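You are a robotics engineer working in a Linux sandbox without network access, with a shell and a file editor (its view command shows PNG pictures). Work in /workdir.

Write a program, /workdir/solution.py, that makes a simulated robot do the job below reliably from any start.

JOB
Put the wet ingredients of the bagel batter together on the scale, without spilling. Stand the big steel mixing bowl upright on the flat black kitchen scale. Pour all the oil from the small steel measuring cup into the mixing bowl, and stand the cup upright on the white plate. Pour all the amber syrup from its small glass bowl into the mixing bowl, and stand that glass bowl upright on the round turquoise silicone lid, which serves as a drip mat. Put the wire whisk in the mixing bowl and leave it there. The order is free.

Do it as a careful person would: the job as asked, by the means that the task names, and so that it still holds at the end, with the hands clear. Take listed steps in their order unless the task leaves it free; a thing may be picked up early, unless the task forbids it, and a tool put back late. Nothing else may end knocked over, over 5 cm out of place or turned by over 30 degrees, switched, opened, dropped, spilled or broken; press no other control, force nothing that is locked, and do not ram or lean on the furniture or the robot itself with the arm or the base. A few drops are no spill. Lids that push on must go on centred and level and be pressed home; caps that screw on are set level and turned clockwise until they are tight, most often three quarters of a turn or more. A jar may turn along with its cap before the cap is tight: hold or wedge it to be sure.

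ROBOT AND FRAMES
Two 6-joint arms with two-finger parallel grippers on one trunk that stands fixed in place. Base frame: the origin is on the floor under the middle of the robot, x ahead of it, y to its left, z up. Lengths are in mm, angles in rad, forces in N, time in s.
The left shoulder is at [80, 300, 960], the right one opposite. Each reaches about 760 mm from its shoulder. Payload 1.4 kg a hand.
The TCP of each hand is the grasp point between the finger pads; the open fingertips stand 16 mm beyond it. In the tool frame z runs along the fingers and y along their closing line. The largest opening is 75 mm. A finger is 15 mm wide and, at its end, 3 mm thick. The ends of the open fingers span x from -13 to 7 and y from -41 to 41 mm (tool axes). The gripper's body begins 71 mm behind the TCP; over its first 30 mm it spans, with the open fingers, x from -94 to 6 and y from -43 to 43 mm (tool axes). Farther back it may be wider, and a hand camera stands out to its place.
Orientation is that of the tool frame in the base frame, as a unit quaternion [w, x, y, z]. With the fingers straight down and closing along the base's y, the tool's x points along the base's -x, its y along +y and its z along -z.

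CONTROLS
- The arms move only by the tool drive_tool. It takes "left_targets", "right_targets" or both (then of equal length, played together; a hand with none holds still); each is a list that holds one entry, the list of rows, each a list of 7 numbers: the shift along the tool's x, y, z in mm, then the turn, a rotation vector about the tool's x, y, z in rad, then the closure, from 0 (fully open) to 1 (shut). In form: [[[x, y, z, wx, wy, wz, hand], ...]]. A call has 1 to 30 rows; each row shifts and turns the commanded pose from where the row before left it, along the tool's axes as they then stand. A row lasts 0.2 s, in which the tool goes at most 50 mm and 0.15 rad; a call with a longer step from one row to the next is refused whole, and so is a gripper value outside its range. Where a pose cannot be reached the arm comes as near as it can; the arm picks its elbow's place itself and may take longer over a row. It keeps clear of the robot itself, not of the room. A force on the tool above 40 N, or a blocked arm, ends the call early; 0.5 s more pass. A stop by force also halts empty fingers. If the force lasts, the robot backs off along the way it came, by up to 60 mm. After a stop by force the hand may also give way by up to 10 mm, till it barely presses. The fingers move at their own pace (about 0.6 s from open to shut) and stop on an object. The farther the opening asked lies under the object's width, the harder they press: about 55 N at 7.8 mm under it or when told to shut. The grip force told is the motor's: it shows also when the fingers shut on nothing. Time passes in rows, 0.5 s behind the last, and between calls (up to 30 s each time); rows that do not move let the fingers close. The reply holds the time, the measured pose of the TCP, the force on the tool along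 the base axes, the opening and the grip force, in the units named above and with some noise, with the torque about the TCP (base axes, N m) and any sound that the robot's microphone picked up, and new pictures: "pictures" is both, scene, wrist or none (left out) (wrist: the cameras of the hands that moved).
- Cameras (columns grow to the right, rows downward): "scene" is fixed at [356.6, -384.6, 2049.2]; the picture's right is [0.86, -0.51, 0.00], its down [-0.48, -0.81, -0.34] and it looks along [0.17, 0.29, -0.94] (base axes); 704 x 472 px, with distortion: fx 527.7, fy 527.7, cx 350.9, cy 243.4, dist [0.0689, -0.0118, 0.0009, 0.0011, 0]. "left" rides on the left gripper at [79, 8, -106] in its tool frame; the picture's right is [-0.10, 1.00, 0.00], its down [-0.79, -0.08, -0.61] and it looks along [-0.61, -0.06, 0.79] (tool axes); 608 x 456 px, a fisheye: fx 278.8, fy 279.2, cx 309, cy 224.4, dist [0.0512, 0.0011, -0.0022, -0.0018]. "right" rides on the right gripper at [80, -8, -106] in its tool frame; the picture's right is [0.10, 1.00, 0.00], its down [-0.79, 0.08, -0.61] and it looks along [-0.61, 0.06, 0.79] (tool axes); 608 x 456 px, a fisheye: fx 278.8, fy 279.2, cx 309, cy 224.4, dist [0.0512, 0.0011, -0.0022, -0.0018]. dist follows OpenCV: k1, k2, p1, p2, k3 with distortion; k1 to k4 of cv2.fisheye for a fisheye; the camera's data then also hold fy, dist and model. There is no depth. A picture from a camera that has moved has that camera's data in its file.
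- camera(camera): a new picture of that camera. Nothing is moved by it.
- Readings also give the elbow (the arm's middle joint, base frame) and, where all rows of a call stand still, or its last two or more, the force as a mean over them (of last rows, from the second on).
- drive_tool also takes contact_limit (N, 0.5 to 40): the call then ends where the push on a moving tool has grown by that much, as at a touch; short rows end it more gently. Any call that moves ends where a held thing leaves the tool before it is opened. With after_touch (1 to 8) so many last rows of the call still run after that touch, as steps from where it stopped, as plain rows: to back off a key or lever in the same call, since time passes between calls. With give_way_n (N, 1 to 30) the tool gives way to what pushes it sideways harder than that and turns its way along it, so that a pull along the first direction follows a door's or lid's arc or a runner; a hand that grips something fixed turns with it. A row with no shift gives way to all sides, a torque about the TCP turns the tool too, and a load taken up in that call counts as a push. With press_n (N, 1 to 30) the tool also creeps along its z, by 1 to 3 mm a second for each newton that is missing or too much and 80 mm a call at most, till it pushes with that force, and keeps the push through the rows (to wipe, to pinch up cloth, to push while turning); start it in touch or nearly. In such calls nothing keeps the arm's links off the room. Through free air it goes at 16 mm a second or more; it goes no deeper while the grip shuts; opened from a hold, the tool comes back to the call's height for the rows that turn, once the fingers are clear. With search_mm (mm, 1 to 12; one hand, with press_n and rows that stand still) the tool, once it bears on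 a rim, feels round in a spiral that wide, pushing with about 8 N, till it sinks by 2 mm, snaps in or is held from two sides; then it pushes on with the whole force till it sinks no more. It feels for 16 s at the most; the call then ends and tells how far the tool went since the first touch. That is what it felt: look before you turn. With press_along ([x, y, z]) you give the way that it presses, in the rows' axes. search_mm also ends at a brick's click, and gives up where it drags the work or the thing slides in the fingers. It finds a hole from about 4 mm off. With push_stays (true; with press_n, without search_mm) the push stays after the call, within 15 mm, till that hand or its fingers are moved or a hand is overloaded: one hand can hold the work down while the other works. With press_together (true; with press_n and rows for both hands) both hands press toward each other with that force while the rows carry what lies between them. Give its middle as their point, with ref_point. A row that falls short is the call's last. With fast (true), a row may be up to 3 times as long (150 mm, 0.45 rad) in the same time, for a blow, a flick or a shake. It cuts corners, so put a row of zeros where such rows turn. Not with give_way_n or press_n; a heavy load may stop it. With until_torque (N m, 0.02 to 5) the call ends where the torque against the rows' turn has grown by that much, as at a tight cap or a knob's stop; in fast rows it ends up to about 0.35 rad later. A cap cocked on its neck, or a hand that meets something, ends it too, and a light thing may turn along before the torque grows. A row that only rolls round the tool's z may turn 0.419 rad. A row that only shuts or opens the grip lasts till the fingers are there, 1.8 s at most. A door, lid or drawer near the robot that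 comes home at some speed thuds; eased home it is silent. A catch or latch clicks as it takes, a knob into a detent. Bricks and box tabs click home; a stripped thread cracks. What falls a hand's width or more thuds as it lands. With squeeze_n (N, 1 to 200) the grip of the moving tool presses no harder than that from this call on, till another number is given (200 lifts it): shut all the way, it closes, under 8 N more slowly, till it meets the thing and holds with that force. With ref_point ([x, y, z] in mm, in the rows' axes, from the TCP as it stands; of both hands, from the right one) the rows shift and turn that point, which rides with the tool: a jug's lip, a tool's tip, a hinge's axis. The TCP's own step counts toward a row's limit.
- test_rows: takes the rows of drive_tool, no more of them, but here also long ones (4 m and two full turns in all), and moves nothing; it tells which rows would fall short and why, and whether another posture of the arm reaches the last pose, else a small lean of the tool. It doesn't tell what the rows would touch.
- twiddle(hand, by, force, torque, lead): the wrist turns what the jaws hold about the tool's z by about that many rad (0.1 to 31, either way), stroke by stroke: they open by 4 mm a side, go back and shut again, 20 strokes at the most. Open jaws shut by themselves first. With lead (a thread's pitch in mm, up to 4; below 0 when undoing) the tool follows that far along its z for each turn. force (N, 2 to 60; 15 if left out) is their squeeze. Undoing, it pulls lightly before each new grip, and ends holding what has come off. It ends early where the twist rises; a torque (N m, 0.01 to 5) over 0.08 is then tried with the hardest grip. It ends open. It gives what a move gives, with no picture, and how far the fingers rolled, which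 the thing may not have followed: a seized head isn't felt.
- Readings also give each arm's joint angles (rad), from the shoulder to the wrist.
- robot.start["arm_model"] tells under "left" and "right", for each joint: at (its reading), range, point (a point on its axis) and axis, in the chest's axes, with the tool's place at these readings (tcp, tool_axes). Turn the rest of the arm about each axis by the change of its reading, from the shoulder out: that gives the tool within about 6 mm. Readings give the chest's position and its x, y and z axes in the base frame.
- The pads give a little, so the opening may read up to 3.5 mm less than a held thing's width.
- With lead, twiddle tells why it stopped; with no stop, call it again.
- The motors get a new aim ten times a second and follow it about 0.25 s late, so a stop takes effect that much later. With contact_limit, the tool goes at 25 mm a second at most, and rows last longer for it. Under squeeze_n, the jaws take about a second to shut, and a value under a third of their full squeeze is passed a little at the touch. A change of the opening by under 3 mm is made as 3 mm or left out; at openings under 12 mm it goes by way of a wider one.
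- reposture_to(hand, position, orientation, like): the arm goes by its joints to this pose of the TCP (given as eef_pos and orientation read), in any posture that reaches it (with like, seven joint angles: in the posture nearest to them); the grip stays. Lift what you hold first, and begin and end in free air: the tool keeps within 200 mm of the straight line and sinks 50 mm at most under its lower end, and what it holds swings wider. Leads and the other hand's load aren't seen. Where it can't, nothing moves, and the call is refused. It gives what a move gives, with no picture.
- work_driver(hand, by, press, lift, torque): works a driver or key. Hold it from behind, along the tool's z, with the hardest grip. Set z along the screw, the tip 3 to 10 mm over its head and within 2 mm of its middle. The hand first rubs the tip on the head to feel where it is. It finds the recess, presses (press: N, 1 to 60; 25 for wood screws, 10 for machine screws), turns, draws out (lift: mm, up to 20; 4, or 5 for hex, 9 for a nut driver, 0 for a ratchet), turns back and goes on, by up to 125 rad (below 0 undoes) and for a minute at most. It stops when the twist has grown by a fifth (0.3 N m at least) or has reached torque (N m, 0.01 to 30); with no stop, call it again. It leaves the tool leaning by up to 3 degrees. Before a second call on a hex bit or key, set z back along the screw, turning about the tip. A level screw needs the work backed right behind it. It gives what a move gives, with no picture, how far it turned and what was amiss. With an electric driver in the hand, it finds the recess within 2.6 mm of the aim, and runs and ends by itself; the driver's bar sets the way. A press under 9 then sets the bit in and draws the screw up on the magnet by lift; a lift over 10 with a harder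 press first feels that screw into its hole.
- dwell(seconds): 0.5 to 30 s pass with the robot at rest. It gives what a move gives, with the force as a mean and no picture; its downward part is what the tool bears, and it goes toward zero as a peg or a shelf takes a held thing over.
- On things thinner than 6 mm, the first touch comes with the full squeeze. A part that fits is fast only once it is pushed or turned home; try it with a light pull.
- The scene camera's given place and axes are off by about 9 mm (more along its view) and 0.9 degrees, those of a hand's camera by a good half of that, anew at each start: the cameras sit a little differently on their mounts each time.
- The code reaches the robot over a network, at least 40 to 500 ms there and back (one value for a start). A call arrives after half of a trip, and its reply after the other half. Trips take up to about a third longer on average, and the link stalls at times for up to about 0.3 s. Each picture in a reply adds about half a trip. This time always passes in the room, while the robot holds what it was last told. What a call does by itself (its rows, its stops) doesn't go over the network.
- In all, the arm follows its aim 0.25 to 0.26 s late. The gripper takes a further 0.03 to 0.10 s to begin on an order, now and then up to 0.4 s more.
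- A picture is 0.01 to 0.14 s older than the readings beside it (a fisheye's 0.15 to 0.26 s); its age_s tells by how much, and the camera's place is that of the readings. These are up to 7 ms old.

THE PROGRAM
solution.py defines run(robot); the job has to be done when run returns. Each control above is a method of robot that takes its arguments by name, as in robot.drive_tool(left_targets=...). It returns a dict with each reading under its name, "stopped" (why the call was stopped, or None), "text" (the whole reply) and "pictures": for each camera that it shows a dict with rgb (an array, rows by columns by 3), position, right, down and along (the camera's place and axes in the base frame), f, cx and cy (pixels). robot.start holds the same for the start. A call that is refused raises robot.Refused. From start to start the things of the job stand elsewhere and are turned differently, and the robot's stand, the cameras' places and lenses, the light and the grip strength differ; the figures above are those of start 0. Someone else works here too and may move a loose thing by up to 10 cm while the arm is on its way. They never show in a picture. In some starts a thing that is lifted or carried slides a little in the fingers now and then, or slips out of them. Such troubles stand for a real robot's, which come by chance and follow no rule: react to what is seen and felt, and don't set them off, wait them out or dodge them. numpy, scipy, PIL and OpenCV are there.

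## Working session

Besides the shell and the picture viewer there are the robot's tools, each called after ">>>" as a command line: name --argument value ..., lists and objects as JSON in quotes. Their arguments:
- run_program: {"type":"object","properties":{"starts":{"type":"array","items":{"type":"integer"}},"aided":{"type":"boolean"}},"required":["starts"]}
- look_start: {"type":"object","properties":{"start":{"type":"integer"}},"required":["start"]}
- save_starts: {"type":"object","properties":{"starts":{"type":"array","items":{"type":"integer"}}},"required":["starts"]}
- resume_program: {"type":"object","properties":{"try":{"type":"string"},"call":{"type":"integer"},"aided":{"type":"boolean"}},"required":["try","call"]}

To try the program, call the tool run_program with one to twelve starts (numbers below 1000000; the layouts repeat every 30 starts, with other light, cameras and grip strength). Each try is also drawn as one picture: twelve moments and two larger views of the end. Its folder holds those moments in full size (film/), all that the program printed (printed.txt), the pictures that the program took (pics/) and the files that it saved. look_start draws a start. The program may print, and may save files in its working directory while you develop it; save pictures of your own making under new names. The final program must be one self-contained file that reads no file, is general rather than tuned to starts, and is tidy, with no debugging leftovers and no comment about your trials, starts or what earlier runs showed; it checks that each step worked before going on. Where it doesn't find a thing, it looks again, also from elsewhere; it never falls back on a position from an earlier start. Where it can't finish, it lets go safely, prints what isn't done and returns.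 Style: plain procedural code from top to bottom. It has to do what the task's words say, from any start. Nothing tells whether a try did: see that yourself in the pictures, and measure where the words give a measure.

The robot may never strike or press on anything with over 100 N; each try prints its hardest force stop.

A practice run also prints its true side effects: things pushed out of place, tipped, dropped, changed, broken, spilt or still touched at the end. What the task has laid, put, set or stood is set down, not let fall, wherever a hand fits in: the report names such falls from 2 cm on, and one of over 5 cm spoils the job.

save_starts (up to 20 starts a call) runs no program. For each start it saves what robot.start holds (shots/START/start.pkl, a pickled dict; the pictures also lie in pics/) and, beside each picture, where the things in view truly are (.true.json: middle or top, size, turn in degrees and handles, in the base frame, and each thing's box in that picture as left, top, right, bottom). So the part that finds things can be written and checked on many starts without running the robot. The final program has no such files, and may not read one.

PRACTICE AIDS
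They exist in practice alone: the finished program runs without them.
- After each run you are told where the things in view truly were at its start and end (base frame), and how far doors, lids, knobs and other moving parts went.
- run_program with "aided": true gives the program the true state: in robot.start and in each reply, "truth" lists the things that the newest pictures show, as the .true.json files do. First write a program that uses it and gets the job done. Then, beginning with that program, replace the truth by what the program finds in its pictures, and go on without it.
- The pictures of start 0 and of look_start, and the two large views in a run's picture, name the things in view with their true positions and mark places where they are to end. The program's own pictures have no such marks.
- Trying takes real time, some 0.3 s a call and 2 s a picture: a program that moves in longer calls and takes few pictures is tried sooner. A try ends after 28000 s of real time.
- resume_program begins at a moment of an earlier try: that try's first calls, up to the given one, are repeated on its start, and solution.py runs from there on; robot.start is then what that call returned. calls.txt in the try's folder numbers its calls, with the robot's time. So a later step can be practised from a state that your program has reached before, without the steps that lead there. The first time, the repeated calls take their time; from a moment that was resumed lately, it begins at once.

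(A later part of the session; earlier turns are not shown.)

>>> run_program --starts '[300,301,302,303,304,305,306,307,308,309,310,311]'

```text
start 300: the program ran to its end; ended at 546 s after 211 calls; force stops 0; side effects: none; picture: runs/053_start300/film.png
truly, at the start (base frame, mm): steel mixing bowl middle [493.0, -361.0, 972.0], turned -171.0 degrees; kitchen scale pan top [628.0, -60.0, 928.0], turned -90.0 degrees; measuring cup middle [732.0, 160.0, 936.0], turned 0.0 degrees; side plate middle [476.0, 341.0, 920.0], turned 171.0 degrees; glass syrup bowl middle [777.0, -215.0, 935.0], turned 97.0 degrees; silicone cup lid middle [720.0, -350.0, 920.0], turned -90.0 degrees; whisk middle [420.0, 20.0, 937.0], turned -95.0 degrees; baking unit top drawer middle [609.0, 250.0, 723.0], slid to 0.0 (shut 0.0, open 380.0)
truly, at the end (base frame, mm): steel mixing bowl middle [634.0, -61.0, 990.0], turned -163.0 degrees; kitchen scale pan top [628.0, -60.0, 928.0], turned -90.0 degrees; measuring cup middle [521.0, 329.0, 942.0], turned -24.0 degrees; side plate middle [476.0, 341.0, 920.0], turned 171.0 degrees; glass syrup bowl middle [719.0, -353.0, 955.0], turned 86.0 degrees; silicone cup lid middle [721.0, -350.0, 920.0], turned -90.0 degrees; whisk middle [620.0, -6.0, 1025.0], turned -88.0 degrees
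truly, parts that move: baking unit top drawer slides from 0 (shut) to 380 (open) mm: 0 at the start, 0 to 0 on the way, 0 at the end; kitchen scale tare button slides from 0 (shut) to 2 (open) mm: -0 at the start, -0 to -0 on the way, -0 at the end; bowl cupboard drawer slides from 0 (shut) to 380 (open) mm: 0 at the start, 0 to 0 on the way, 0 at the end
Setback: the whisk does not show where it was
All four steps are done.

start 301: the program ran to its end; ended at 589 s after 233 calls; force stops 0; side effects: none; picture: runs/053_start301/film.png
truly, at the start (base frame, mm): steel mixing bowl middle [485.0, -458.0, 972.0], turned -5.0 degrees; kitchen scale pan top [628.0, -160.0, 928.0], turned -90.0 degrees; measuring cup middle [732.0, 60.0, 936.0], turned 0.0 degrees; side plate middle [506.0, 142.0, 920.0], turned -172.0 degrees; glass syrup bowl middle [796.0, -257.0, 935.0], turned -153.0 degrees; silicone cup lid middle [734.0, -445.0, 920.0], turned -4.0 degrees; whisk middle [440.0, -150.0, 937.0], turned 90.0 degrees; baking unit top drawer middle [609.0, 150.0, 723.0], slid to 0.0 (shut 0.0, open 380.0); bowl cupboard drawer middle [609.0, -475.0, 734.0], slid to 0.0 (shut 0.0, open 380.0)
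truly, at the end (base frame, mm): steel mixing bowl middle [631.0, -154.0, 990.0], turned -1.0 degrees; kitchen scale pan top [628.0, -160.0, 928.0], turned -90.0 degrees; measuring cup middle [549.0, 168.0, 942.0], turned 38.0 degrees; side plate middle [506.0, 142.0, 920.0], turned -172.0 degrees; glass syrup bowl middle [727.0, -442.0, 955.0], turned 166.0 degrees; silicone cup lid middle [737.0, -446.0, 920.0], turned -4.0 degrees; whisk middle [645.0, -208.0, 1026.0], turned 90.0 degrees
truly, parts that move: baking unit top drawer slides from 0 (shut) to 380 (open) mm: 0 at the start, 0 to 0 on the way, 0 at the end; bowl cupboard drawer slides from 0 (shut) to 380 (open) mm: 0 at the start, 0 to 0 on the way, 0 at the end; kitchen scale tare button slides from 0 (shut) to 2 (open) mm: -0 at the start, -0 to -0 on the way, -0 at the end
All four steps are done.

start 302: the program ran to its end; ended at 807 s after 286 calls; force stops 0; side effects: none; picture: runs/053_start302/film.png
truly, at the start (base frame, mm): steel mixing bowl middle [510.0, -420.0, 972.0], turned -90.0 degrees; kitchen scale pan top [628.0, -160.0, 928.0], turned -90.0 degrees; measuring cup middle [732.0, 60.0, 936.0], turned 0.0 degrees; side plate middle [485.0, 237.0, 920.0], turned 40.0 degrees; glass syrup bowl middle [775.0, -283.0, 935.0], turned -1.0 degrees; silicone cup lid middle [720.0, -468.0, 920.0], turned -180.0 degrees; whisk middle [440.0, -150.0, 937.0], turned 90.0 degrees; baking unit top drawer middle [609.0, 150.0, 723.0], slid to 0.0 (shut 0.0, open 380.0); bowl cupboard drawer middle [609.0, -475.0, 734.0], slid to 0.0 (shut 0.0, open 380.0)
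truly, at the end (base frame, mm): steel mixing bowl middle [629.0, -157.0, 990.0], turned -86.0 degrees; kitchen scale pan top [628.0, -160.0, 928.0], turned -90.0 degrees; measuring cup middle [510.0, 205.0, 942.0], turned -61.0 degrees; side plate middle [485.0, 237.0, 920.0], turned 39.0 degrees; glass syrup bowl middle [713.0, -467.0, 955.0], turned -18.0 degrees; silicone cup lid middle [721.0, -468.0, 920.0], turned -180.0 degrees; whisk middle [626.0, -211.0, 1023.0], turned 89.0 degrees
truly, parts that move: baking unit top drawer slides from 0 (shut) to 380 (open) mm: 0 at the start, 0 to 0 on the way, 0 at the end; bowl cupboard drawer slides from 0 (shut) to 380 (open) mm: 0 at the start, 0 to 0 on the way, 0 at the end; kitchen scale tare button slides from 0 (shut) to 2 (open) mm: -0 at the start, -0 to -0 on the way, -0 at the end
Setback: the bowl hangs by its very edge
Setback: the right arm: it did not get through
Setback: the whisk does not show where it was
All four steps are done.

start 303: the program ran to its end; ended at 493 s after 191 calls; force stops 0; side effects: none; picture: runs/053_start303/film.png
truly, at the start (base frame, mm): steel mixing bowl middle [495.0, -377.0, 972.0], turned -86.0 degrees; kitchen scale pan top [628.0, -60.0, 928.0], turned -90.0 degrees; measuring cup middle [732.0, 160.0, 936.0], turned 0.0 degrees; side plate middle [500.0, 283.0, 920.0], turned 1.0 degrees; glass syrup bowl middle [738.0, -214.0, 935.0], turned 99.0 degrees; silicone cup lid middle [720.0, -350.0, 920.0], turned -90.0 degrees; whisk middle [440.0, -50.0, 937.0], turned 90.0 degrees; baking unit top drawer middle [609.0, 250.0, 723.0], slid to 0.0 (shut 0.0, open 380.0); bowl cupboard drawer middle [609.0, -375.0, 734.0],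 slid to 0.0 (shut 0.0, open 380.0)
truly, at the end (base frame, mm): steel mixing bowl middle [629.0, -56.0, 990.0], turned -56.0 degrees; kitchen scale pan top [628.0, -60.0, 928.0], turned -90.0 degrees; measuring cup middle [543.0, 278.0, 942.0], turned -6.0 degrees; side plate middle [500.0, 283.0, 920.0], turned 1.0 degrees; glass syrup bowl middle [721.0, -353.0, 955.0], turned 92.0 degrees; silicone cup lid middle [721.0, -350.0, 920.0], turned -90.0 degrees; whisk middle [634.0, -111.0, 1023.0], turned 88.0 degrees
truly, parts that move: baking unit top drawer slides from 0 (shut) to 380 (open) mm: 0 at the start, 0 to 0 on the way, 0 at the end; bowl cupboard drawer slides from 0 (shut) to 380 (open) mm: 0 at the start, 0 to 0 on the way, 0 at the end; kitchen scale tare button slides from 0 (shut) to 2 (open) mm: -0 at the start, -0 to -0 on the way, -0 at the end
All four steps are done.

start 304: the program ran to its end; ended at 640 s after 211 calls; force stops 0; side effects: none; picture: runs/053_start304/film.png
truly, at the start (base frame, mm): steel mixing bowl middle [510.0, -220.0, 972.0], turned -90.0 degrees; kitchen scale pan top [628.0, 40.0, 928.0], turned -90.0 degrees; measuring cup middle [732.0, 260.0, 936.0], turned 0.0 degrees; side plate middle [480.0, 415.0, 920.0], turned -82.0 degrees; glass syrup bowl middle [788.0, -106.0, 935.0], turned 5.0 degrees; silicone cup lid middle [715.0, -274.0, 920.0], turned -8.0 degrees; whisk middle [440.0, 50.0, 937.0], turned 90.0 degrees; baking unit top drawer middle [609.0, 350.0, 723.0], slid to 0.0 (shut 0.0, open 380.0); bowl cupboard drawer middle [609.0, -275.0, 734.0], slid to 0.0 (shut 0.0, open 380.0); kitchen scale tare button middle [524.0, -15.0, 929.0], slid to -0.0 (shut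 0.0, open 2.0); kitchen scale middle [610.0, 40.0, 919.0], turned -90.0 degrees
truly, at the end (base frame, mm): steel mixing bowl middle [638.0, 44.0, 990.0], turned -49.0 degrees; kitchen scale pan top [628.0, 40.0, 928.0], turned -90.0 degrees; measuring cup middle [500.0, 375.0, 942.0], turned -67.0 degrees; side plate middle [480.0, 415.0, 920.0], turned -82.0 degrees; glass syrup bowl middle [712.0, -279.0, 955.0], turned 8.0 degrees; silicone cup lid middle [715.0, -274.0, 920.0], turned -9.0 degrees; whisk middle [587.0, 62.0, 1025.0], turned -16.0 degrees
truly, parts that move: baking unit top drawer slides from 0 (shut) to 380 (open) mm: 0 at the start, 0 to 0 on the way, 0 at the end; bowl cupboard drawer slides from 0 (shut) to 380 (open) mm: 0 at the start, 0 to 0 on the way, 0 at the end; kitchen scale tare button slides from 0 (shut) to 2 (open) mm: -0 at the start, -0 to -0 on the way, -0 at the end
All four steps are done.

start 305: the program ran to its end; ended at 669 s after 221 calls; force stops 1, the hardest at 40 N; side effects: whisk on the floor; picture: runs/053_start305/film.png
truly, at the start (base frame, mm): steel mixing bowl middle [486.0, -289.0, 972.0], turned 10.0 degrees; kitchen scale pan top [628.0, 40.0, 928.0], turned -90.0 degrees; measuring cup middle [732.0, 260.0, 936.0], turned 0.0 degrees; side plate middle [485.0, 362.0, 920.0], turned 150.0 degrees; glass syrup bowl middle [802.0, -104.0, 935.0], turned -173.0 degrees; silicone cup lid middle [722.0, -278.0, 920.0], turned 98.0 degrees; whisk middle [425.0, 27.0, 937.0], turned -79.0 degrees; kitchen scale tare button middle [524.0, -15.0, 929.0], slid to -0.0 (shut 0.0, open 2.0); kitchen scale middle [610.0, 40.0, 919.0], turned -90.0 degrees; baking unit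 top drawer middle [609.0, 350.0, 723.0], slid to 0.0 (shut 0.0, open 380.0)
truly, at the end (base frame, mm): steel mixing bowl middle [632.0, 53.0, 990.0], turned 124.0 degrees; kitchen scale pan top [628.0, 40.0, 928.0], turned -90.0 degrees; measuring cup middle [528.0, 354.0, 942.0], turned -11.0 degrees; side plate middle [485.0, 362.0, 920.0], turned 150.0 degrees; glass syrup bowl middle [724.0, -279.0, 955.0], turned -177.0 degrees; silicone cup lid middle [722.0, -278.0, 920.0], turned 98.0 degrees
truly, parts that move: kitchen scale tare button slides from 0 (shut) to 2 (open) mm: -0 at the start, -0 to -0 on the way, -0 at the end; baking unit top drawer slides from 0 (shut) to 380 (open) mm: 0 at the start, 0 to 0 on the way, 0 at the end; bowl cupboard drawer slides from 0 (shut) to 380 (open) mm: 0 at the start, 0 to 0 on the way, 0 at the end
Setback: the left arm: stopped in row 1 (left hand): the force on the tool passed its limit at 40 N (the readings are from after the stop); the commanded pose is now the measured one
Not done: put the whisk in the mixing bowl

start 306: the program ran to its end; ended at 714 s after 243 calls; force stops 0; side effects: whisk on the floor; picture: runs/053_start306/film.png
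truly, at the start (base frame, mm): steel mixing bowl middle [510.0, -170.0, 972.0], turned -90.0 degrees; kitchen scale pan top [628.0, 90.0, 928.0], turned -90.0 degrees; measuring cup middle [732.0, 310.0, 936.0], turned 0.0 degrees; side plate middle [500.0, 426.0, 920.0], turned -32.0 degrees; glass syrup bowl middle [712.0, -66.0, 935.0], turned 107.0 degrees; silicone cup lid middle [709.0, -277.0, 920.0], turned 90.0 degrees; whisk middle [440.0, 100.0, 937.0], turned 90.0 degrees; kitchen scale tare button middle [524.0, 35.0, 929.0], slid to -0.0 (shut 0.0, open 2.0); baking unit top drawer middle [609.0, 400.0, 723.0], slid to 0.0 (shut 0.0, open 380.0); kitchen scale middle [610.0, 90.0, 919.0], turned -90.0 degrees; bowl cupboard drawer middle [609.0, -225.0, 734.0], slid to 0.0 (shut 0.0, open 380.0)
truly, at the end (base frame, mm): steel mixing bowl middle [632.0, 104.0, 990.0], turned -74.0 degrees; kitchen scale pan top [628.0, 90.0, 928.0], turned -90.0 degrees; measuring cup middle [538.0, 419.0, 942.0], turned -6.0 degrees; side plate middle [500.0, 426.0, 920.0], turned -32.0 degrees; glass syrup bowl middle [711.0, -278.0, 955.0], turned 104.0 degrees; silicone cup lid middle [709.0, -277.0, 920.0], turned 90.0 degrees
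truly, parts that move: kitchen scale tare button slides from 0 (shut) to 2 (open) mm: -0 at the start, -0 to -0 on the way, -0 at the end; baking unit top drawer slides from 0 (shut) to 380 (open) mm: 0 at the start, 0 to 0 on the way, 0 at the end; bowl cupboard drawer slides from 0 (shut) to 380 (open) mm: 0 at the start, 0 to 0 on the way, 0 at the end
Setback: the left arm: stopped in row 12 (left hand): the held thing left the tool; the commanded pose is now the measured one
Setback: the left arm: stopped in row 11 (left hand): the held thing left the tool; the commanded pose is now the measured one
Setback: the whisk does not show where it was
Not done: put the whisk in the mixing bowl

start 307: the program ran to its end; ended at 1172 s after 361 calls; force stops 0; side effects: mixing bowl tipped; whisk on the floor; whisk was dropped, not set down; whisk was let fall 84 cm into its place; picture: runs/053_start307/film.png
truly, at the start (base frame, mm): steel mixing bowl middle [510.0, -320.0, 972.0], turned -90.0 degrees; kitchen scale pan top [628.0, -60.0, 928.0], turned -90.0 degrees; measuring cup middle [732.0, 160.0, 936.0], turned 0.0 degrees; side plate middle [491.0, 325.0, 920.0], turned -32.0 degrees; glass syrup bowl middle [801.0, -219.0, 935.0], turned -14.0 degrees; silicone cup lid middle [720.0, -350.0, 920.0], turned -90.0 degrees; whisk middle [412.0, -18.0, 937.0], turned 93.0 degrees; baking unit top drawer middle [609.0, 250.0, 723.0], slid to 0.0 (shut 0.0, open 380.0)
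truly, at the end (base frame, mm): steel mixing bowl middle [669.0, -201.0, 993.0], turned -97.0 degrees; kitchen scale pan top [628.0, -60.0, 928.0], turned -90.0 degrees; measuring cup middle [542.0, 336.0, 942.0], turned 15.0 degrees; side plate middle [491.0, 325.0, 920.0], turned -32.0 degrees; glass syrup bowl middle [723.0, -355.0, 955.0], turned 2.0 degrees; silicone cup lid middle [721.0, -350.0, 920.0], turned -90.0 degrees
truly, parts that move: baking unit top drawer slides from 0 (shut) to 380 (open) mm: 0 at the start, 0 to 0 on the way, 0 at the end; kitchen scale tare button slides from 0 (shut) to 2 (open) mm: -0 at the start, -0 to -0 on the way, -0 at the end; bowl cupboard drawer slides from 0 (shut) to 380 (open) mm: 0 at the start, 0 to 0 on the way, 0 at the end
Setback: the bowl has been moved
Setback: the bowl has been moved
Setback: the bowl does not show where it was
Setback: the bowl does not show where it was
Setback: the bowl does not show where it was
Setback: the bowl does not show where it was
Setback: the bowl does not show where it was
Setback: the bowl does not show where it was
Not done: stand the mixing bowl on the scale
Not done: pour the syrup and stand its bowl on the lid
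Not done: put the whisk in the mixing bowl

start 308: the program ran to its end; ended at 588 s after 178 calls; force stops 0; side effects: none; picture: runs/053_start308/film.png
truly, at the start (base frame, mm): steel mixing bowl middle [505.0, -272.0, 972.0], turned -85.0 degrees; kitchen scale pan top [628.0, 40.0, 928.0], turned -90.0 degrees; measuring cup middle [732.0, 260.0, 936.0], turned 0.0 degrees; side plate middle [486.0, 334.0, 920.0], turned 165.0 degrees; glass syrup bowl middle [736.0, -113.0, 935.0], turned 71.0 degrees; silicone cup lid middle [720.0, -250.0, 920.0], turned -90.0 degrees; whisk middle [440.0, 50.0, 937.0], turned 90.0 degrees; kitchen scale tare button middle [524.0, -15.0, 929.0], slid to -0.0 (shut 0.0, open 2.0); kitchen scale middle [610.0, 40.0, 919.0], turned -90.0 degrees; baking unit top drawer middle [609.0, 350.0, 723.0], slid to 0.0 (shut 0.0, open 380.0)
truly, at the end (base frame, mm): steel mixing bowl middle [644.0, 48.0, 990.0], turned -32.0 degrees; kitchen scale pan top [628.0, 40.0, 928.0], turned -90.0 degrees; measuring cup middle [522.0, 334.0, 942.0], turned -3.0 degrees; side plate middle [486.0, 334.0, 920.0], turned 165.0 degrees; glass syrup bowl middle [711.0, -249.0, 955.0], turned 71.0 degrees; silicone cup lid middle [721.0, -250.0, 920.0], turned -90.0 degrees; whisk middle [597.0, 78.0, 1025.0], turned -20.0 degrees
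truly, parts that move: kitchen scale tare button slides from 0 (shut) to 2 (open) mm: -0 at the start, -0 to -0 on the way, -0 at the end; baking unit top drawer slides from 0 (shut) to 380 (open) mm: 0 at the start, 0 to 0 on the way, 0 at the end; bowl cupboard drawer slides from 0 (shut) to 380 (open) mm: 0 at the start, 0 to 0 on the way, 0 at the end
All four steps are done.

start 309: the program ran to its end; ended at 695 s after 265 calls; force stops 0; side effects: none; picture: runs/053_start309/film.png
truly, at the start (base frame, mm): steel mixing bowl middle [510.0, -220.0, 972.0], turned -90.0 degrees; kitchen scale pan top [628.0, 40.0, 928.0], turned -90.0 degrees; measuring cup middle [732.0, 260.0, 936.0], turned 0.0 degrees; side plate middle [497.0, 361.0, 920.0], turned -176.0 degrees; glass syrup bowl middle [799.0, -87.0, 935.0], turned 68.0 degrees; silicone cup lid middle [723.0, -293.0, 920.0], turned -178.0 degrees; whisk middle [440.0, 50.0, 937.0], turned 90.0 degrees; baking unit top drawer middle [609.0, 350.0, 723.0], slid to 0.0 (shut 0.0, open 380.0); bowl cupboard drawer middle [609.0, -275.0, 734.0], slid to 0.0 (shut 0.0, open 380.0); kitchen scale tare button middle [524.0, -15.0, 929.0], slid to -0.0 (shut 0.0, open 2.0); kitchen scale middle [610.0, 40.0, 919.0], turned -90.0 degrees
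truly, at the end (base frame, mm): steel mixing bowl middle [626.0, 45.0, 990.0], turned -84.0 degrees; kitchen scale pan top [628.0, 40.0, 928.0], turned -90.0 degrees; measuring cup middle [530.0, 349.0, 942.0], turned -10.0 degrees; side plate middle [497.0, 361.0, 920.0], turned -176.0 degrees; glass syrup bowl middle [719.0, -299.0, 955.0], turned 27.0 degrees; silicone cup lid middle [724.0, -293.0, 920.0], turned -178.0 degrees; whisk middle [605.0, 2.0, 1028.0], turned 58.0 degrees
truly, parts that move: baking unit top drawer slides from 0 (shut) to 380 (open) mm: 0 at the start, 0 to 0 on the way, 0 at the end; bowl cupboard drawer slides from 0 (shut) to 380 (open) mm: 0 at the start, 0 to 0 on the way, 0 at the end; kitchen scale tare button slides from 0 (shut) to 2 (open) mm: -0 at the start, -0 to -0 on the way, -0 at the end
All four steps are done.

start 310: the program ran to its end; ended at 605 s after 218 calls; force stops 0; side effects: none; picture: runs/053_start310/film.png
truly, at the start (base frame, mm): steel mixing bowl middle [510.0, -420.0, 972.0], turned -90.0 degrees; kitchen scale pan top [628.0, -160.0, 928.0], turned -90.0 degrees; measuring cup middle [732.0, 60.0, 936.0], turned 0.0 degrees; side plate middle [458.0, 202.0, 920.0], turned -83.0 degrees; glass syrup bowl middle [808.0, -283.0, 935.0], turned -8.0 degrees; silicone cup lid middle [713.0, -436.0, 920.0], turned 94.0 degrees; whisk middle [440.0, -150.0, 937.0], turned 90.0 degrees; baking unit top drawer middle [609.0, 150.0, 723.0], slid to 0.0 (shut 0.0, open 380.0); bowl cupboard drawer middle [609.0, -475.0, 734.0], slid to 0.0 (shut 0.0, open 380.0)
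truly, at the end (base frame, mm): steel mixing bowl middle [635.0, -165.0, 990.0], turned -94.0 degrees; measuring cup middle [498.0, 209.0, 942.0], turned 15.0 degrees; side plate middle [458.0, 202.0, 920.0], turned -83.0 degrees; glass syrup bowl middle [713.0, -433.0, 955.0], turned -51.0 degrees; silicone cup lid middle [714.0, -436.0, 920.0], turned 94.0 degrees; whisk middle [634.0, -219.0, 1024.0], turned 84.0 degrees
truly, parts that move: baking unit top drawer slides from 0 (shut) to 380 (open) mm: 0 at the start, 0 to 0 on the way, 0 at the end; bowl cupboard drawer slides from 0 (shut) to 380 (open) mm: 0 at the start, 0 to 0 on the way, 0 at the end; kitchen scale tare button slides from 0 (shut) to 2 (open) mm: -0 at the start, -0 to -0 on the way, -0 at the end
All four steps are done.

start 311: the program ran to its end; ended at 743 s after 287 calls; force stops 0; side effects: none; picture: runs/053_start311/film.png
truly, at the start (base frame, mm): steel mixing bowl middle [510.0, -320.0, 972.0], turned -90.0 degrees; kitchen scale pan top [628.0, -60.0, 928.0], turned -90.0 degrees; measuring cup middle [732.0, 160.0, 936.0], turned 0.0 degrees; side plate middle [507.0, 274.0, 920.0], turned 69.0 degrees; glass syrup bowl middle [796.0, -171.0, 935.0], turned 33.0 degrees; silicone cup lid middle [712.0, -359.0, 920.0], turned 92.0 degrees; whisk middle [440.0, -50.0, 937.0], turned 90.0 degrees; baking unit top drawer middle [609.0, 250.0, 723.0], slid to 0.0 (shut 0.0, open 380.0)
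truly, at the end (base frame, mm): steel mixing bowl middle [624.0, -69.0, 990.0], turned -145.0 degrees; measuring cup middle [556.0, 274.0, 942.0], turned 5.0 degrees; side plate middle [507.0, 274.0, 920.0], turned 69.0 degrees; glass syrup bowl middle [709.0, -356.0, 955.0], turned -9.0 degrees; silicone cup lid middle [713.0, -359.0, 920.0], turned 92.0 degrees; whisk middle [617.0, -125.0, 1025.0], turned 97.0 degrees
truly, parts that move: baking unit top drawer slides from 0 (shut) to 380 (open) mm: 0 at the start, 0 to 0 on the way, 0 at the end; kitchen scale tare button slides from 0 (shut) to 2 (open) mm: -0 at the start, -0 to -0 on the way, -0 at the end; bowl cupboard drawer slides from 0 (shut) to 380 (open) mm: 0 at the start, 0 to 0 on the way, 0 at the end
Setback: the cup hangs by its very edge
All four steps are done.
```

View /workdir/runs/053_start307/film.png

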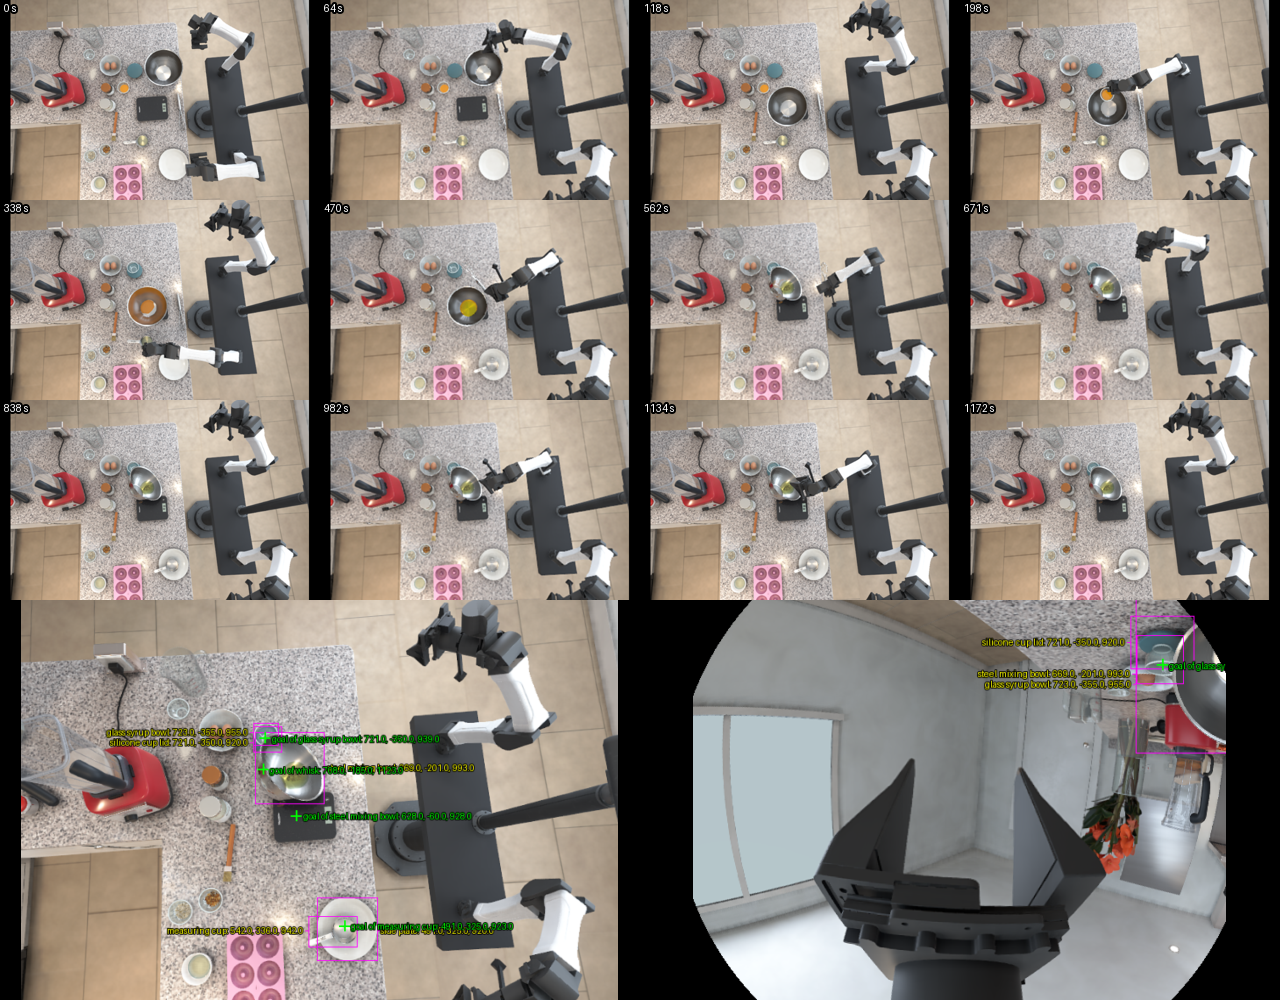

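```bash
cd /workdir; cat dev/seq.py; for s in 305 306 307; do echo == $s; ls runs/053_start$s/pics/*.png | xargs -n1 basename | tr '\n' ' '; echo; done; tail -50 runs/053_start305/calls.txt | cut -c1-150
```

```text
# seq.py RUN START first last [cam] : crops of the scene pictures (or whole wrist pictures) of a try
exec(open('/workdir/dev/lib.py').read())
import json
run,s,a,b=map(int,sys.argv[1:5]); cam=sys.argv[5] if len(sys.argv)>5 else 'scene'
d=f'/workdir/runs/{run:03d}_start{s}'
fs=[f for f in sorted(glob.glob(d+f'/pics/*_{cam}.png'),key=lambda f:int(os.path.basename(f).split('_')[0])) if a<=int(os.path.basename(f).split('_')[0])<=b]
ims=[]
for f in fs:
    im=cv2.imread(f)
    if cam=='scene':
        v=view_of(dict(json.load(open(f[:-4]+'.json')),rgb=im[...,::-1]))
        g=np.stack(np.meshgrid(np.linspace(340,880,270),np.linspace(580,-600,590),[930.],indexing='ij'),-1)[:,:,0][::-1]
        im=cv2.remap(im,pixels(v,g).astype(np.float32),None,cv2.INTER_CUBIC)
    ims.append(label(im,os.path.basename(f)))
print(len(ims)); montage(ims,2,sys.argv[6] if len(sys.argv)>6 else '/workdir/dev/m0.png')
== 305
000_left.png 000_right.png 000_scene.png 004_left.png 010_right.png 013_scene.png 014_scene.png 019_scene.png 020_right.png 024_scene.png 034_right.png 035_scene.png 036_scene.png 044_right.png 045_scene.png 061_scene.png 062_scene.png 066_scene.png 067_right.png 072_scene.png 073_right.png 083_right.png 084_scene.png 087_scene.png 096_scene.png 098_scene.png 099_right.png 100_right.png 103_scene.png 104_right.png 105_right.png 119_scene.png 123_scene.png 124_left.png 127_scene.png 128_left.png 141_left.png 142_scene.png 145_scene.png 153_scene.png 155_scene.png 156_left.png 157_left.png 160_scene.png 161_left.png 162_left.png 176_scene.png 179_left.png 183_left.png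 191_left.png 207_scene.png 209_left.png 213_right.png 218_right.png 222_left.png 227_left.png 231_right.png 236_right.png 241_left.png 247_left.png 
== 306
000_left.png 000_right.png 000_scene.png 004_left.png 010_right.png 013_scene.png 014_scene.png 019_scene.png 020_right.png 023_scene.png 036_right.png 037_scene.png 038_scene.png 042_right.png 043_scene.png 064_scene.png 065_scene.png 069_scene.png 070_right.png 074_scene.png 075_right.png 086_right.png 087_scene.png 089_scene.png 098_scene.png 100_scene.png 101_right.png 102_right.png 105_scene.png 106_right.png 107_right.png 120_scene.png 124_scene.png 125_left.png 129_scene.png 130_left.png 139_left.png 141_scene.png 144_scene.png 152_scene.png 154_scene.png 155_left.png 156_left.png 159_scene.png 160_left.png 161_left.png 171_scene.png 174_left.png 179_left.png 186_left.png 195_scene.png 198_left.png 201_left.png 212_left.png 221_scene.png 223_left.png 229_right.png 233_scene.png 235_right.png 239_right.png 244_right.png 248_left.png 252_left.png 257_right.png 261_right.png 266_left.png 270_left.png 
== 307
000_left.png 000_right.png 000_scene.png 004_left.png 010_right.png 013_scene.png 014_scene.png 019_scene.png 020_right.png 024_scene.png 034_right.png 035_scene.png 036_scene.png 040_right.png 041_scene.png 058_scene.png 059_scene.png 063_scene.png 064_right.png 068_scene.png 069_right.png 084_right.png 085_scene.png 087_scene.png 096_scene.png 098_scene.png 099_right.png 100_right.png 103_scene.png 104_right.png 105_right.png 117_scene.png 121_scene.png 122_left.png 125_scene.png 126_left.png 138_left.png 139_scene.png 142_scene.png 150_scene.png 152_scene.png 153_left.png 154_left.png 157_scene.png 158_left.png 159_left.png 169_scene.png 172_right.png 176_right.png 183_right.png 190_scene.png 191_right.png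 197_scene.png 199_scene.png 200_right.png 204_scene.png 208_scene.png 209_right.png 224_scene.png 226_right.png 230_right.png 234_right.png 239_left.png 243_left.png 247_right.png 252_right.png 256_right.png 261_right.png 265_right.png 269_left.png 274_left.png 278_right.png 282_right.png 287_left.png 291_left.png 297_scene.png 298_right.png 302_scene.png 304_right.png 307_scene.png 310_scene.png 311_right.png 315_scene.png 317_right.png 321_right.png 325_right.png 330_right.png 334_left.png 338_left.png 342_right.png 347_right.png 351_left.png 355_left.png 360_scene.png 361_right.png 365_scene.png 367_right.png 372_scene.png 373_right.png 377_scene.png 379_right.png 384_scene.png 385_right.png 389_scene.png 391_right.png 
172 513.0 s drive_tool
173 514.2 s drive_tool
174 515.4 s drive_tool
175 517.1 s drive_tool
176 518.3 s drive_tool
177 519.4 s drive_tool
178 521.2 s drive_tool
179 523.1 s drive_tool
180 525.8 s drive_tool
181 530.6 s drive_tool
182 531.5 s reposture_to
183 531.8 s camera
184 540.7 s drive_tool
185 541.7 s drive_tool
186 548.9 s drive_tool
187 549.9 s reposture_to
188 553.2 s drive_tool
189 554.1 s drive_tool
190 560.8 s drive_tool
191 561.8 s reposture_to
192 565.9 s drive_tool
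193 566.9 s drive_tool
194 574.5 s drive_tool
195 575.5 s reposture_to
196 579.6 s drive_tool
197 580.6 s drive_tool
198 587.4 s drive_tool
199 588.3 s reposture_to
200 591.7 s drive_tool
201 592.6 s drive_tool
202 599.2 s drive_tool
203 600.2 s reposture_to
204 606.7 s drive_tool
205 607.6 s drive_tool
206 616.8 s drive_tool
207 617.7 s reposture_to
208 623.0 s drive_tool
209 623.9 s drive_tool
210 631.5 s drive_tool
211 632.4 s reposture_to
212 639.4 s drive_tool
213 640.3 s drive_tool
214 641.3 s drive_tool
215 650.6 s drive_tool
216 651.6 s drive_tool
217 652.5 s reposture_to
218 658.9 s drive_tool
219 659.8 s drive_tool
220 668.4 s drive_tool
221 669.3 s reposture_to
```

```bash
cd /workdir && python3 dev/seq.py 53 307 169 224 scene dev/m0.png; python3 dev/seq.py 53 307 172 209 right dev/m1.png; sed -n 150,205p runs/053_start307/calls.txt | tr '\n' ';'
```

```text
7
6
150 435.1 s drive_tool;151 435.9 s drive_tool;152 439.3 s drive_tool;153 440.5 s drive_tool;154 441.3 s drive_tool;155 443.2 s drive_tool;156 444.3 s drive_tool;157 446.1 s drive_tool;158 447.8 s drive_tool;159 449.0 s drive_tool;160 450.2 s drive_tool;161 451.0 s drive_tool;162 453.0 s drive_tool;163 456.1 s drive_tool;164 463.2 s drive_tool;165 469.8 s drive_tool;166 472.4 s drive_tool;167 472.5 s camera;168 473.8 s drive_tool;169 483.9 s drive_tool;170 490.4 s drive_tool;171 494.1 s drive_tool;172 495.5 s drive_tool;173 496.9 s drive_tool;174 497.0 s camera;175 503.6 s drive_tool;176 503.7 s camera;177 505.0 s drive_tool;178 513.8 s drive_tool;179 515.2 s drive_tool;180 516.2 s drive_tool;181 516.2 s camera;182 524.0 s drive_tool;183 530.6 s drive_tool;184 533.6 s drive_tool;185 533.6 s camera;186 534.6 s drive_tool;187 544.6 s drive_tool;188 551.2 s drive_tool;189 554.8 s drive_tool;190 556.0 s drive_tool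;191 557.2 s drive_tool;192 558.8 s drive_tool;193 559.8 s drive_tool;194 560.7 s drive_tool;195 562.3 s drive_tool;196 564.1 s drive_tool;197 566.7 s drive_tool;198 570.7 s drive_tool;199 571.5 s reposture_to;200 571.5 s camera;201 580.6 s drive_tool;202 581.4 s drive_tool;203 586.5 s drive_tool;204 587.3 s reposture_to;205 590.5 s drive_tool;
```

View /workdir/dev/m0.png

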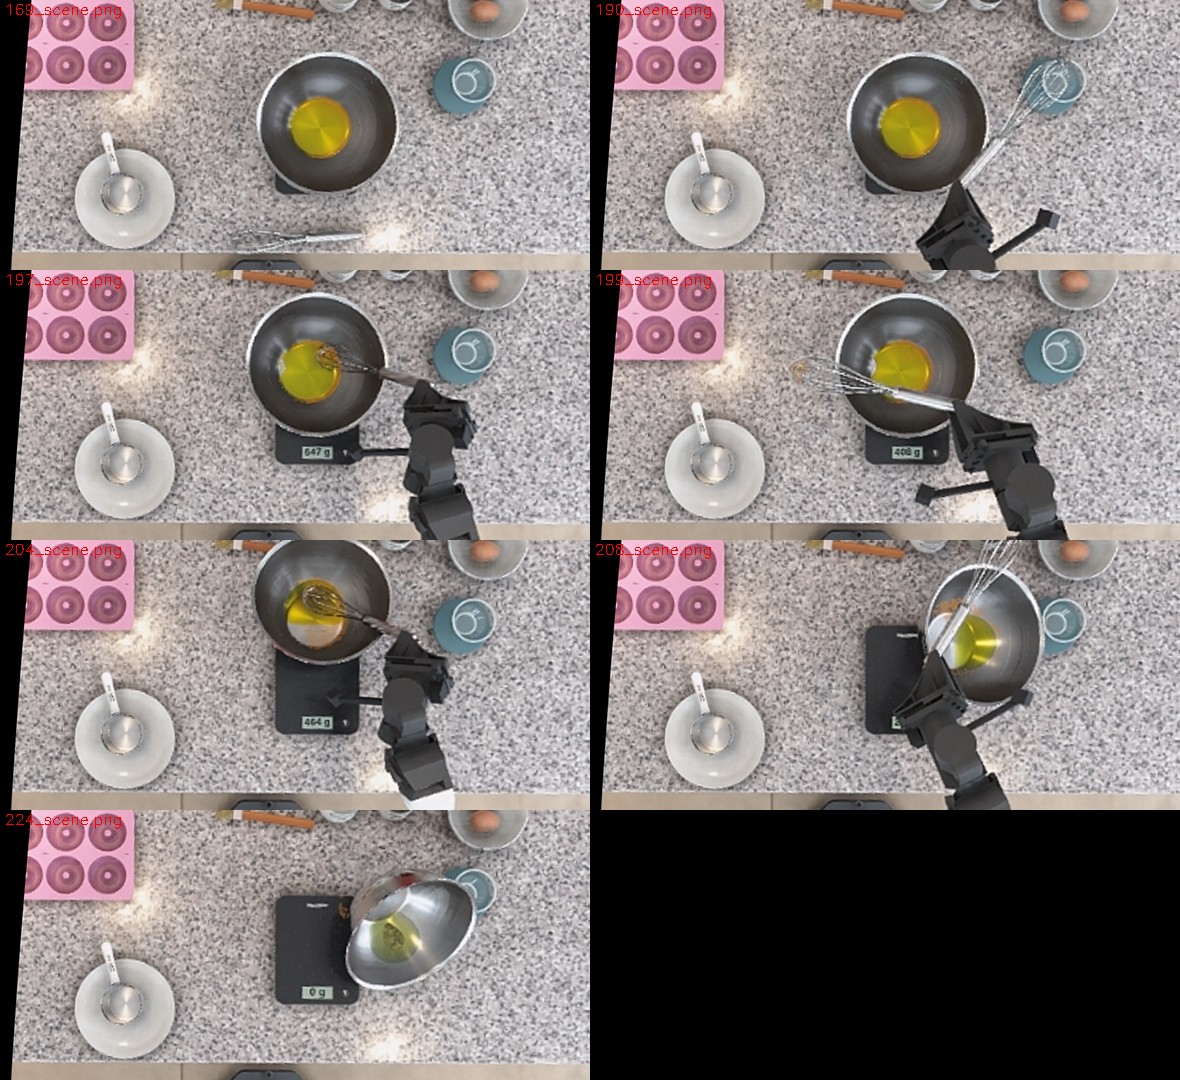

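View /workdir/dev/m1.png

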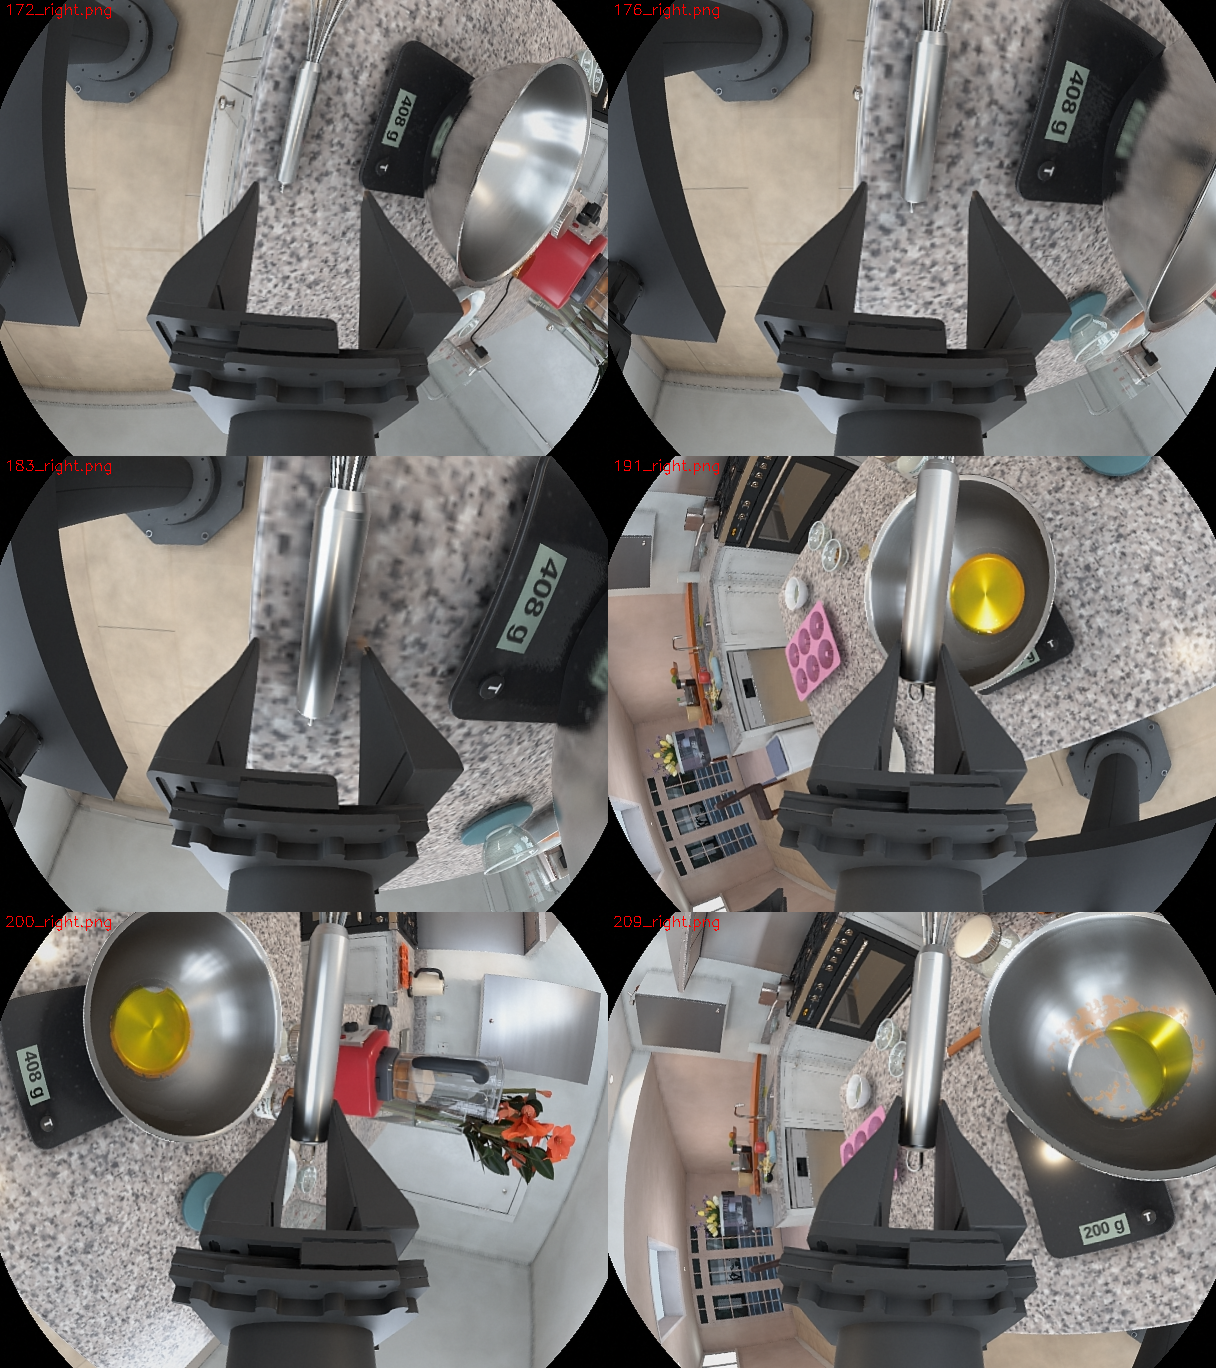

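```bash
cd /workdir && python3 dev/seq.py 53 305 176 207 scene dev/m0.png; python3 dev/seq.py 53 305 179 209 left dev/m1.png; python3 - <<'EOF'
import cv2,numpy as np
a,b=cv2.imread('/workdir/dev/m0.png'),cv2.imread('/workdir/dev/m1.png')
a=np.pad(a,((0,0),(0,b.shape[1]-a.shape[1]),(0,0)))
cv2.imwrite('/workdir/dev/m2.png',np.vstack([a,b]))
EOF
sed -n 150,185p runs/053_start305/calls.txt | tr '\n' ';'; python3 dev/seq.py 53 306 171 233 scene dev/m0.png; python3 dev/seq.py 53 306 174 212 left dev/m1.png
```

```text
2
4
150 460.0 s drive_tool;151 462.6 s drive_tool;152 465.9 s drive_tool;153 466.8 s reposture_to;154 467.1 s camera;155 479.6 s drive_tool;156 486.3 s drive_tool;157 487.3 s drive_tool;158 491.8 s drive_tool;159 493.2 s drive_tool;160 494.1 s drive_tool;161 496.5 s drive_tool;162 497.7 s drive_tool;163 498.9 s drive_tool;164 500.8 s drive_tool;165 502.8 s drive_tool;166 504.3 s drive_tool;167 505.6 s drive_tool;168 506.6 s drive_tool;169 507.9 s drive_tool;170 508.9 s reposture_to;171 511.9 s drive_tool;172 513.0 s drive_tool;173 514.2 s drive_tool;174 515.4 s drive_tool;175 517.1 s drive_tool;176 518.3 s drive_tool;177 519.4 s drive_tool;178 521.2 s drive_tool;179 523.1 s drive_tool;180 525.8 s drive_tool;181 530.6 s drive_tool;182 531.5 s reposture_to;183 531.8 s camera;184 540.7 s drive_tool;185 541.7 s drive_tool;4
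6
```

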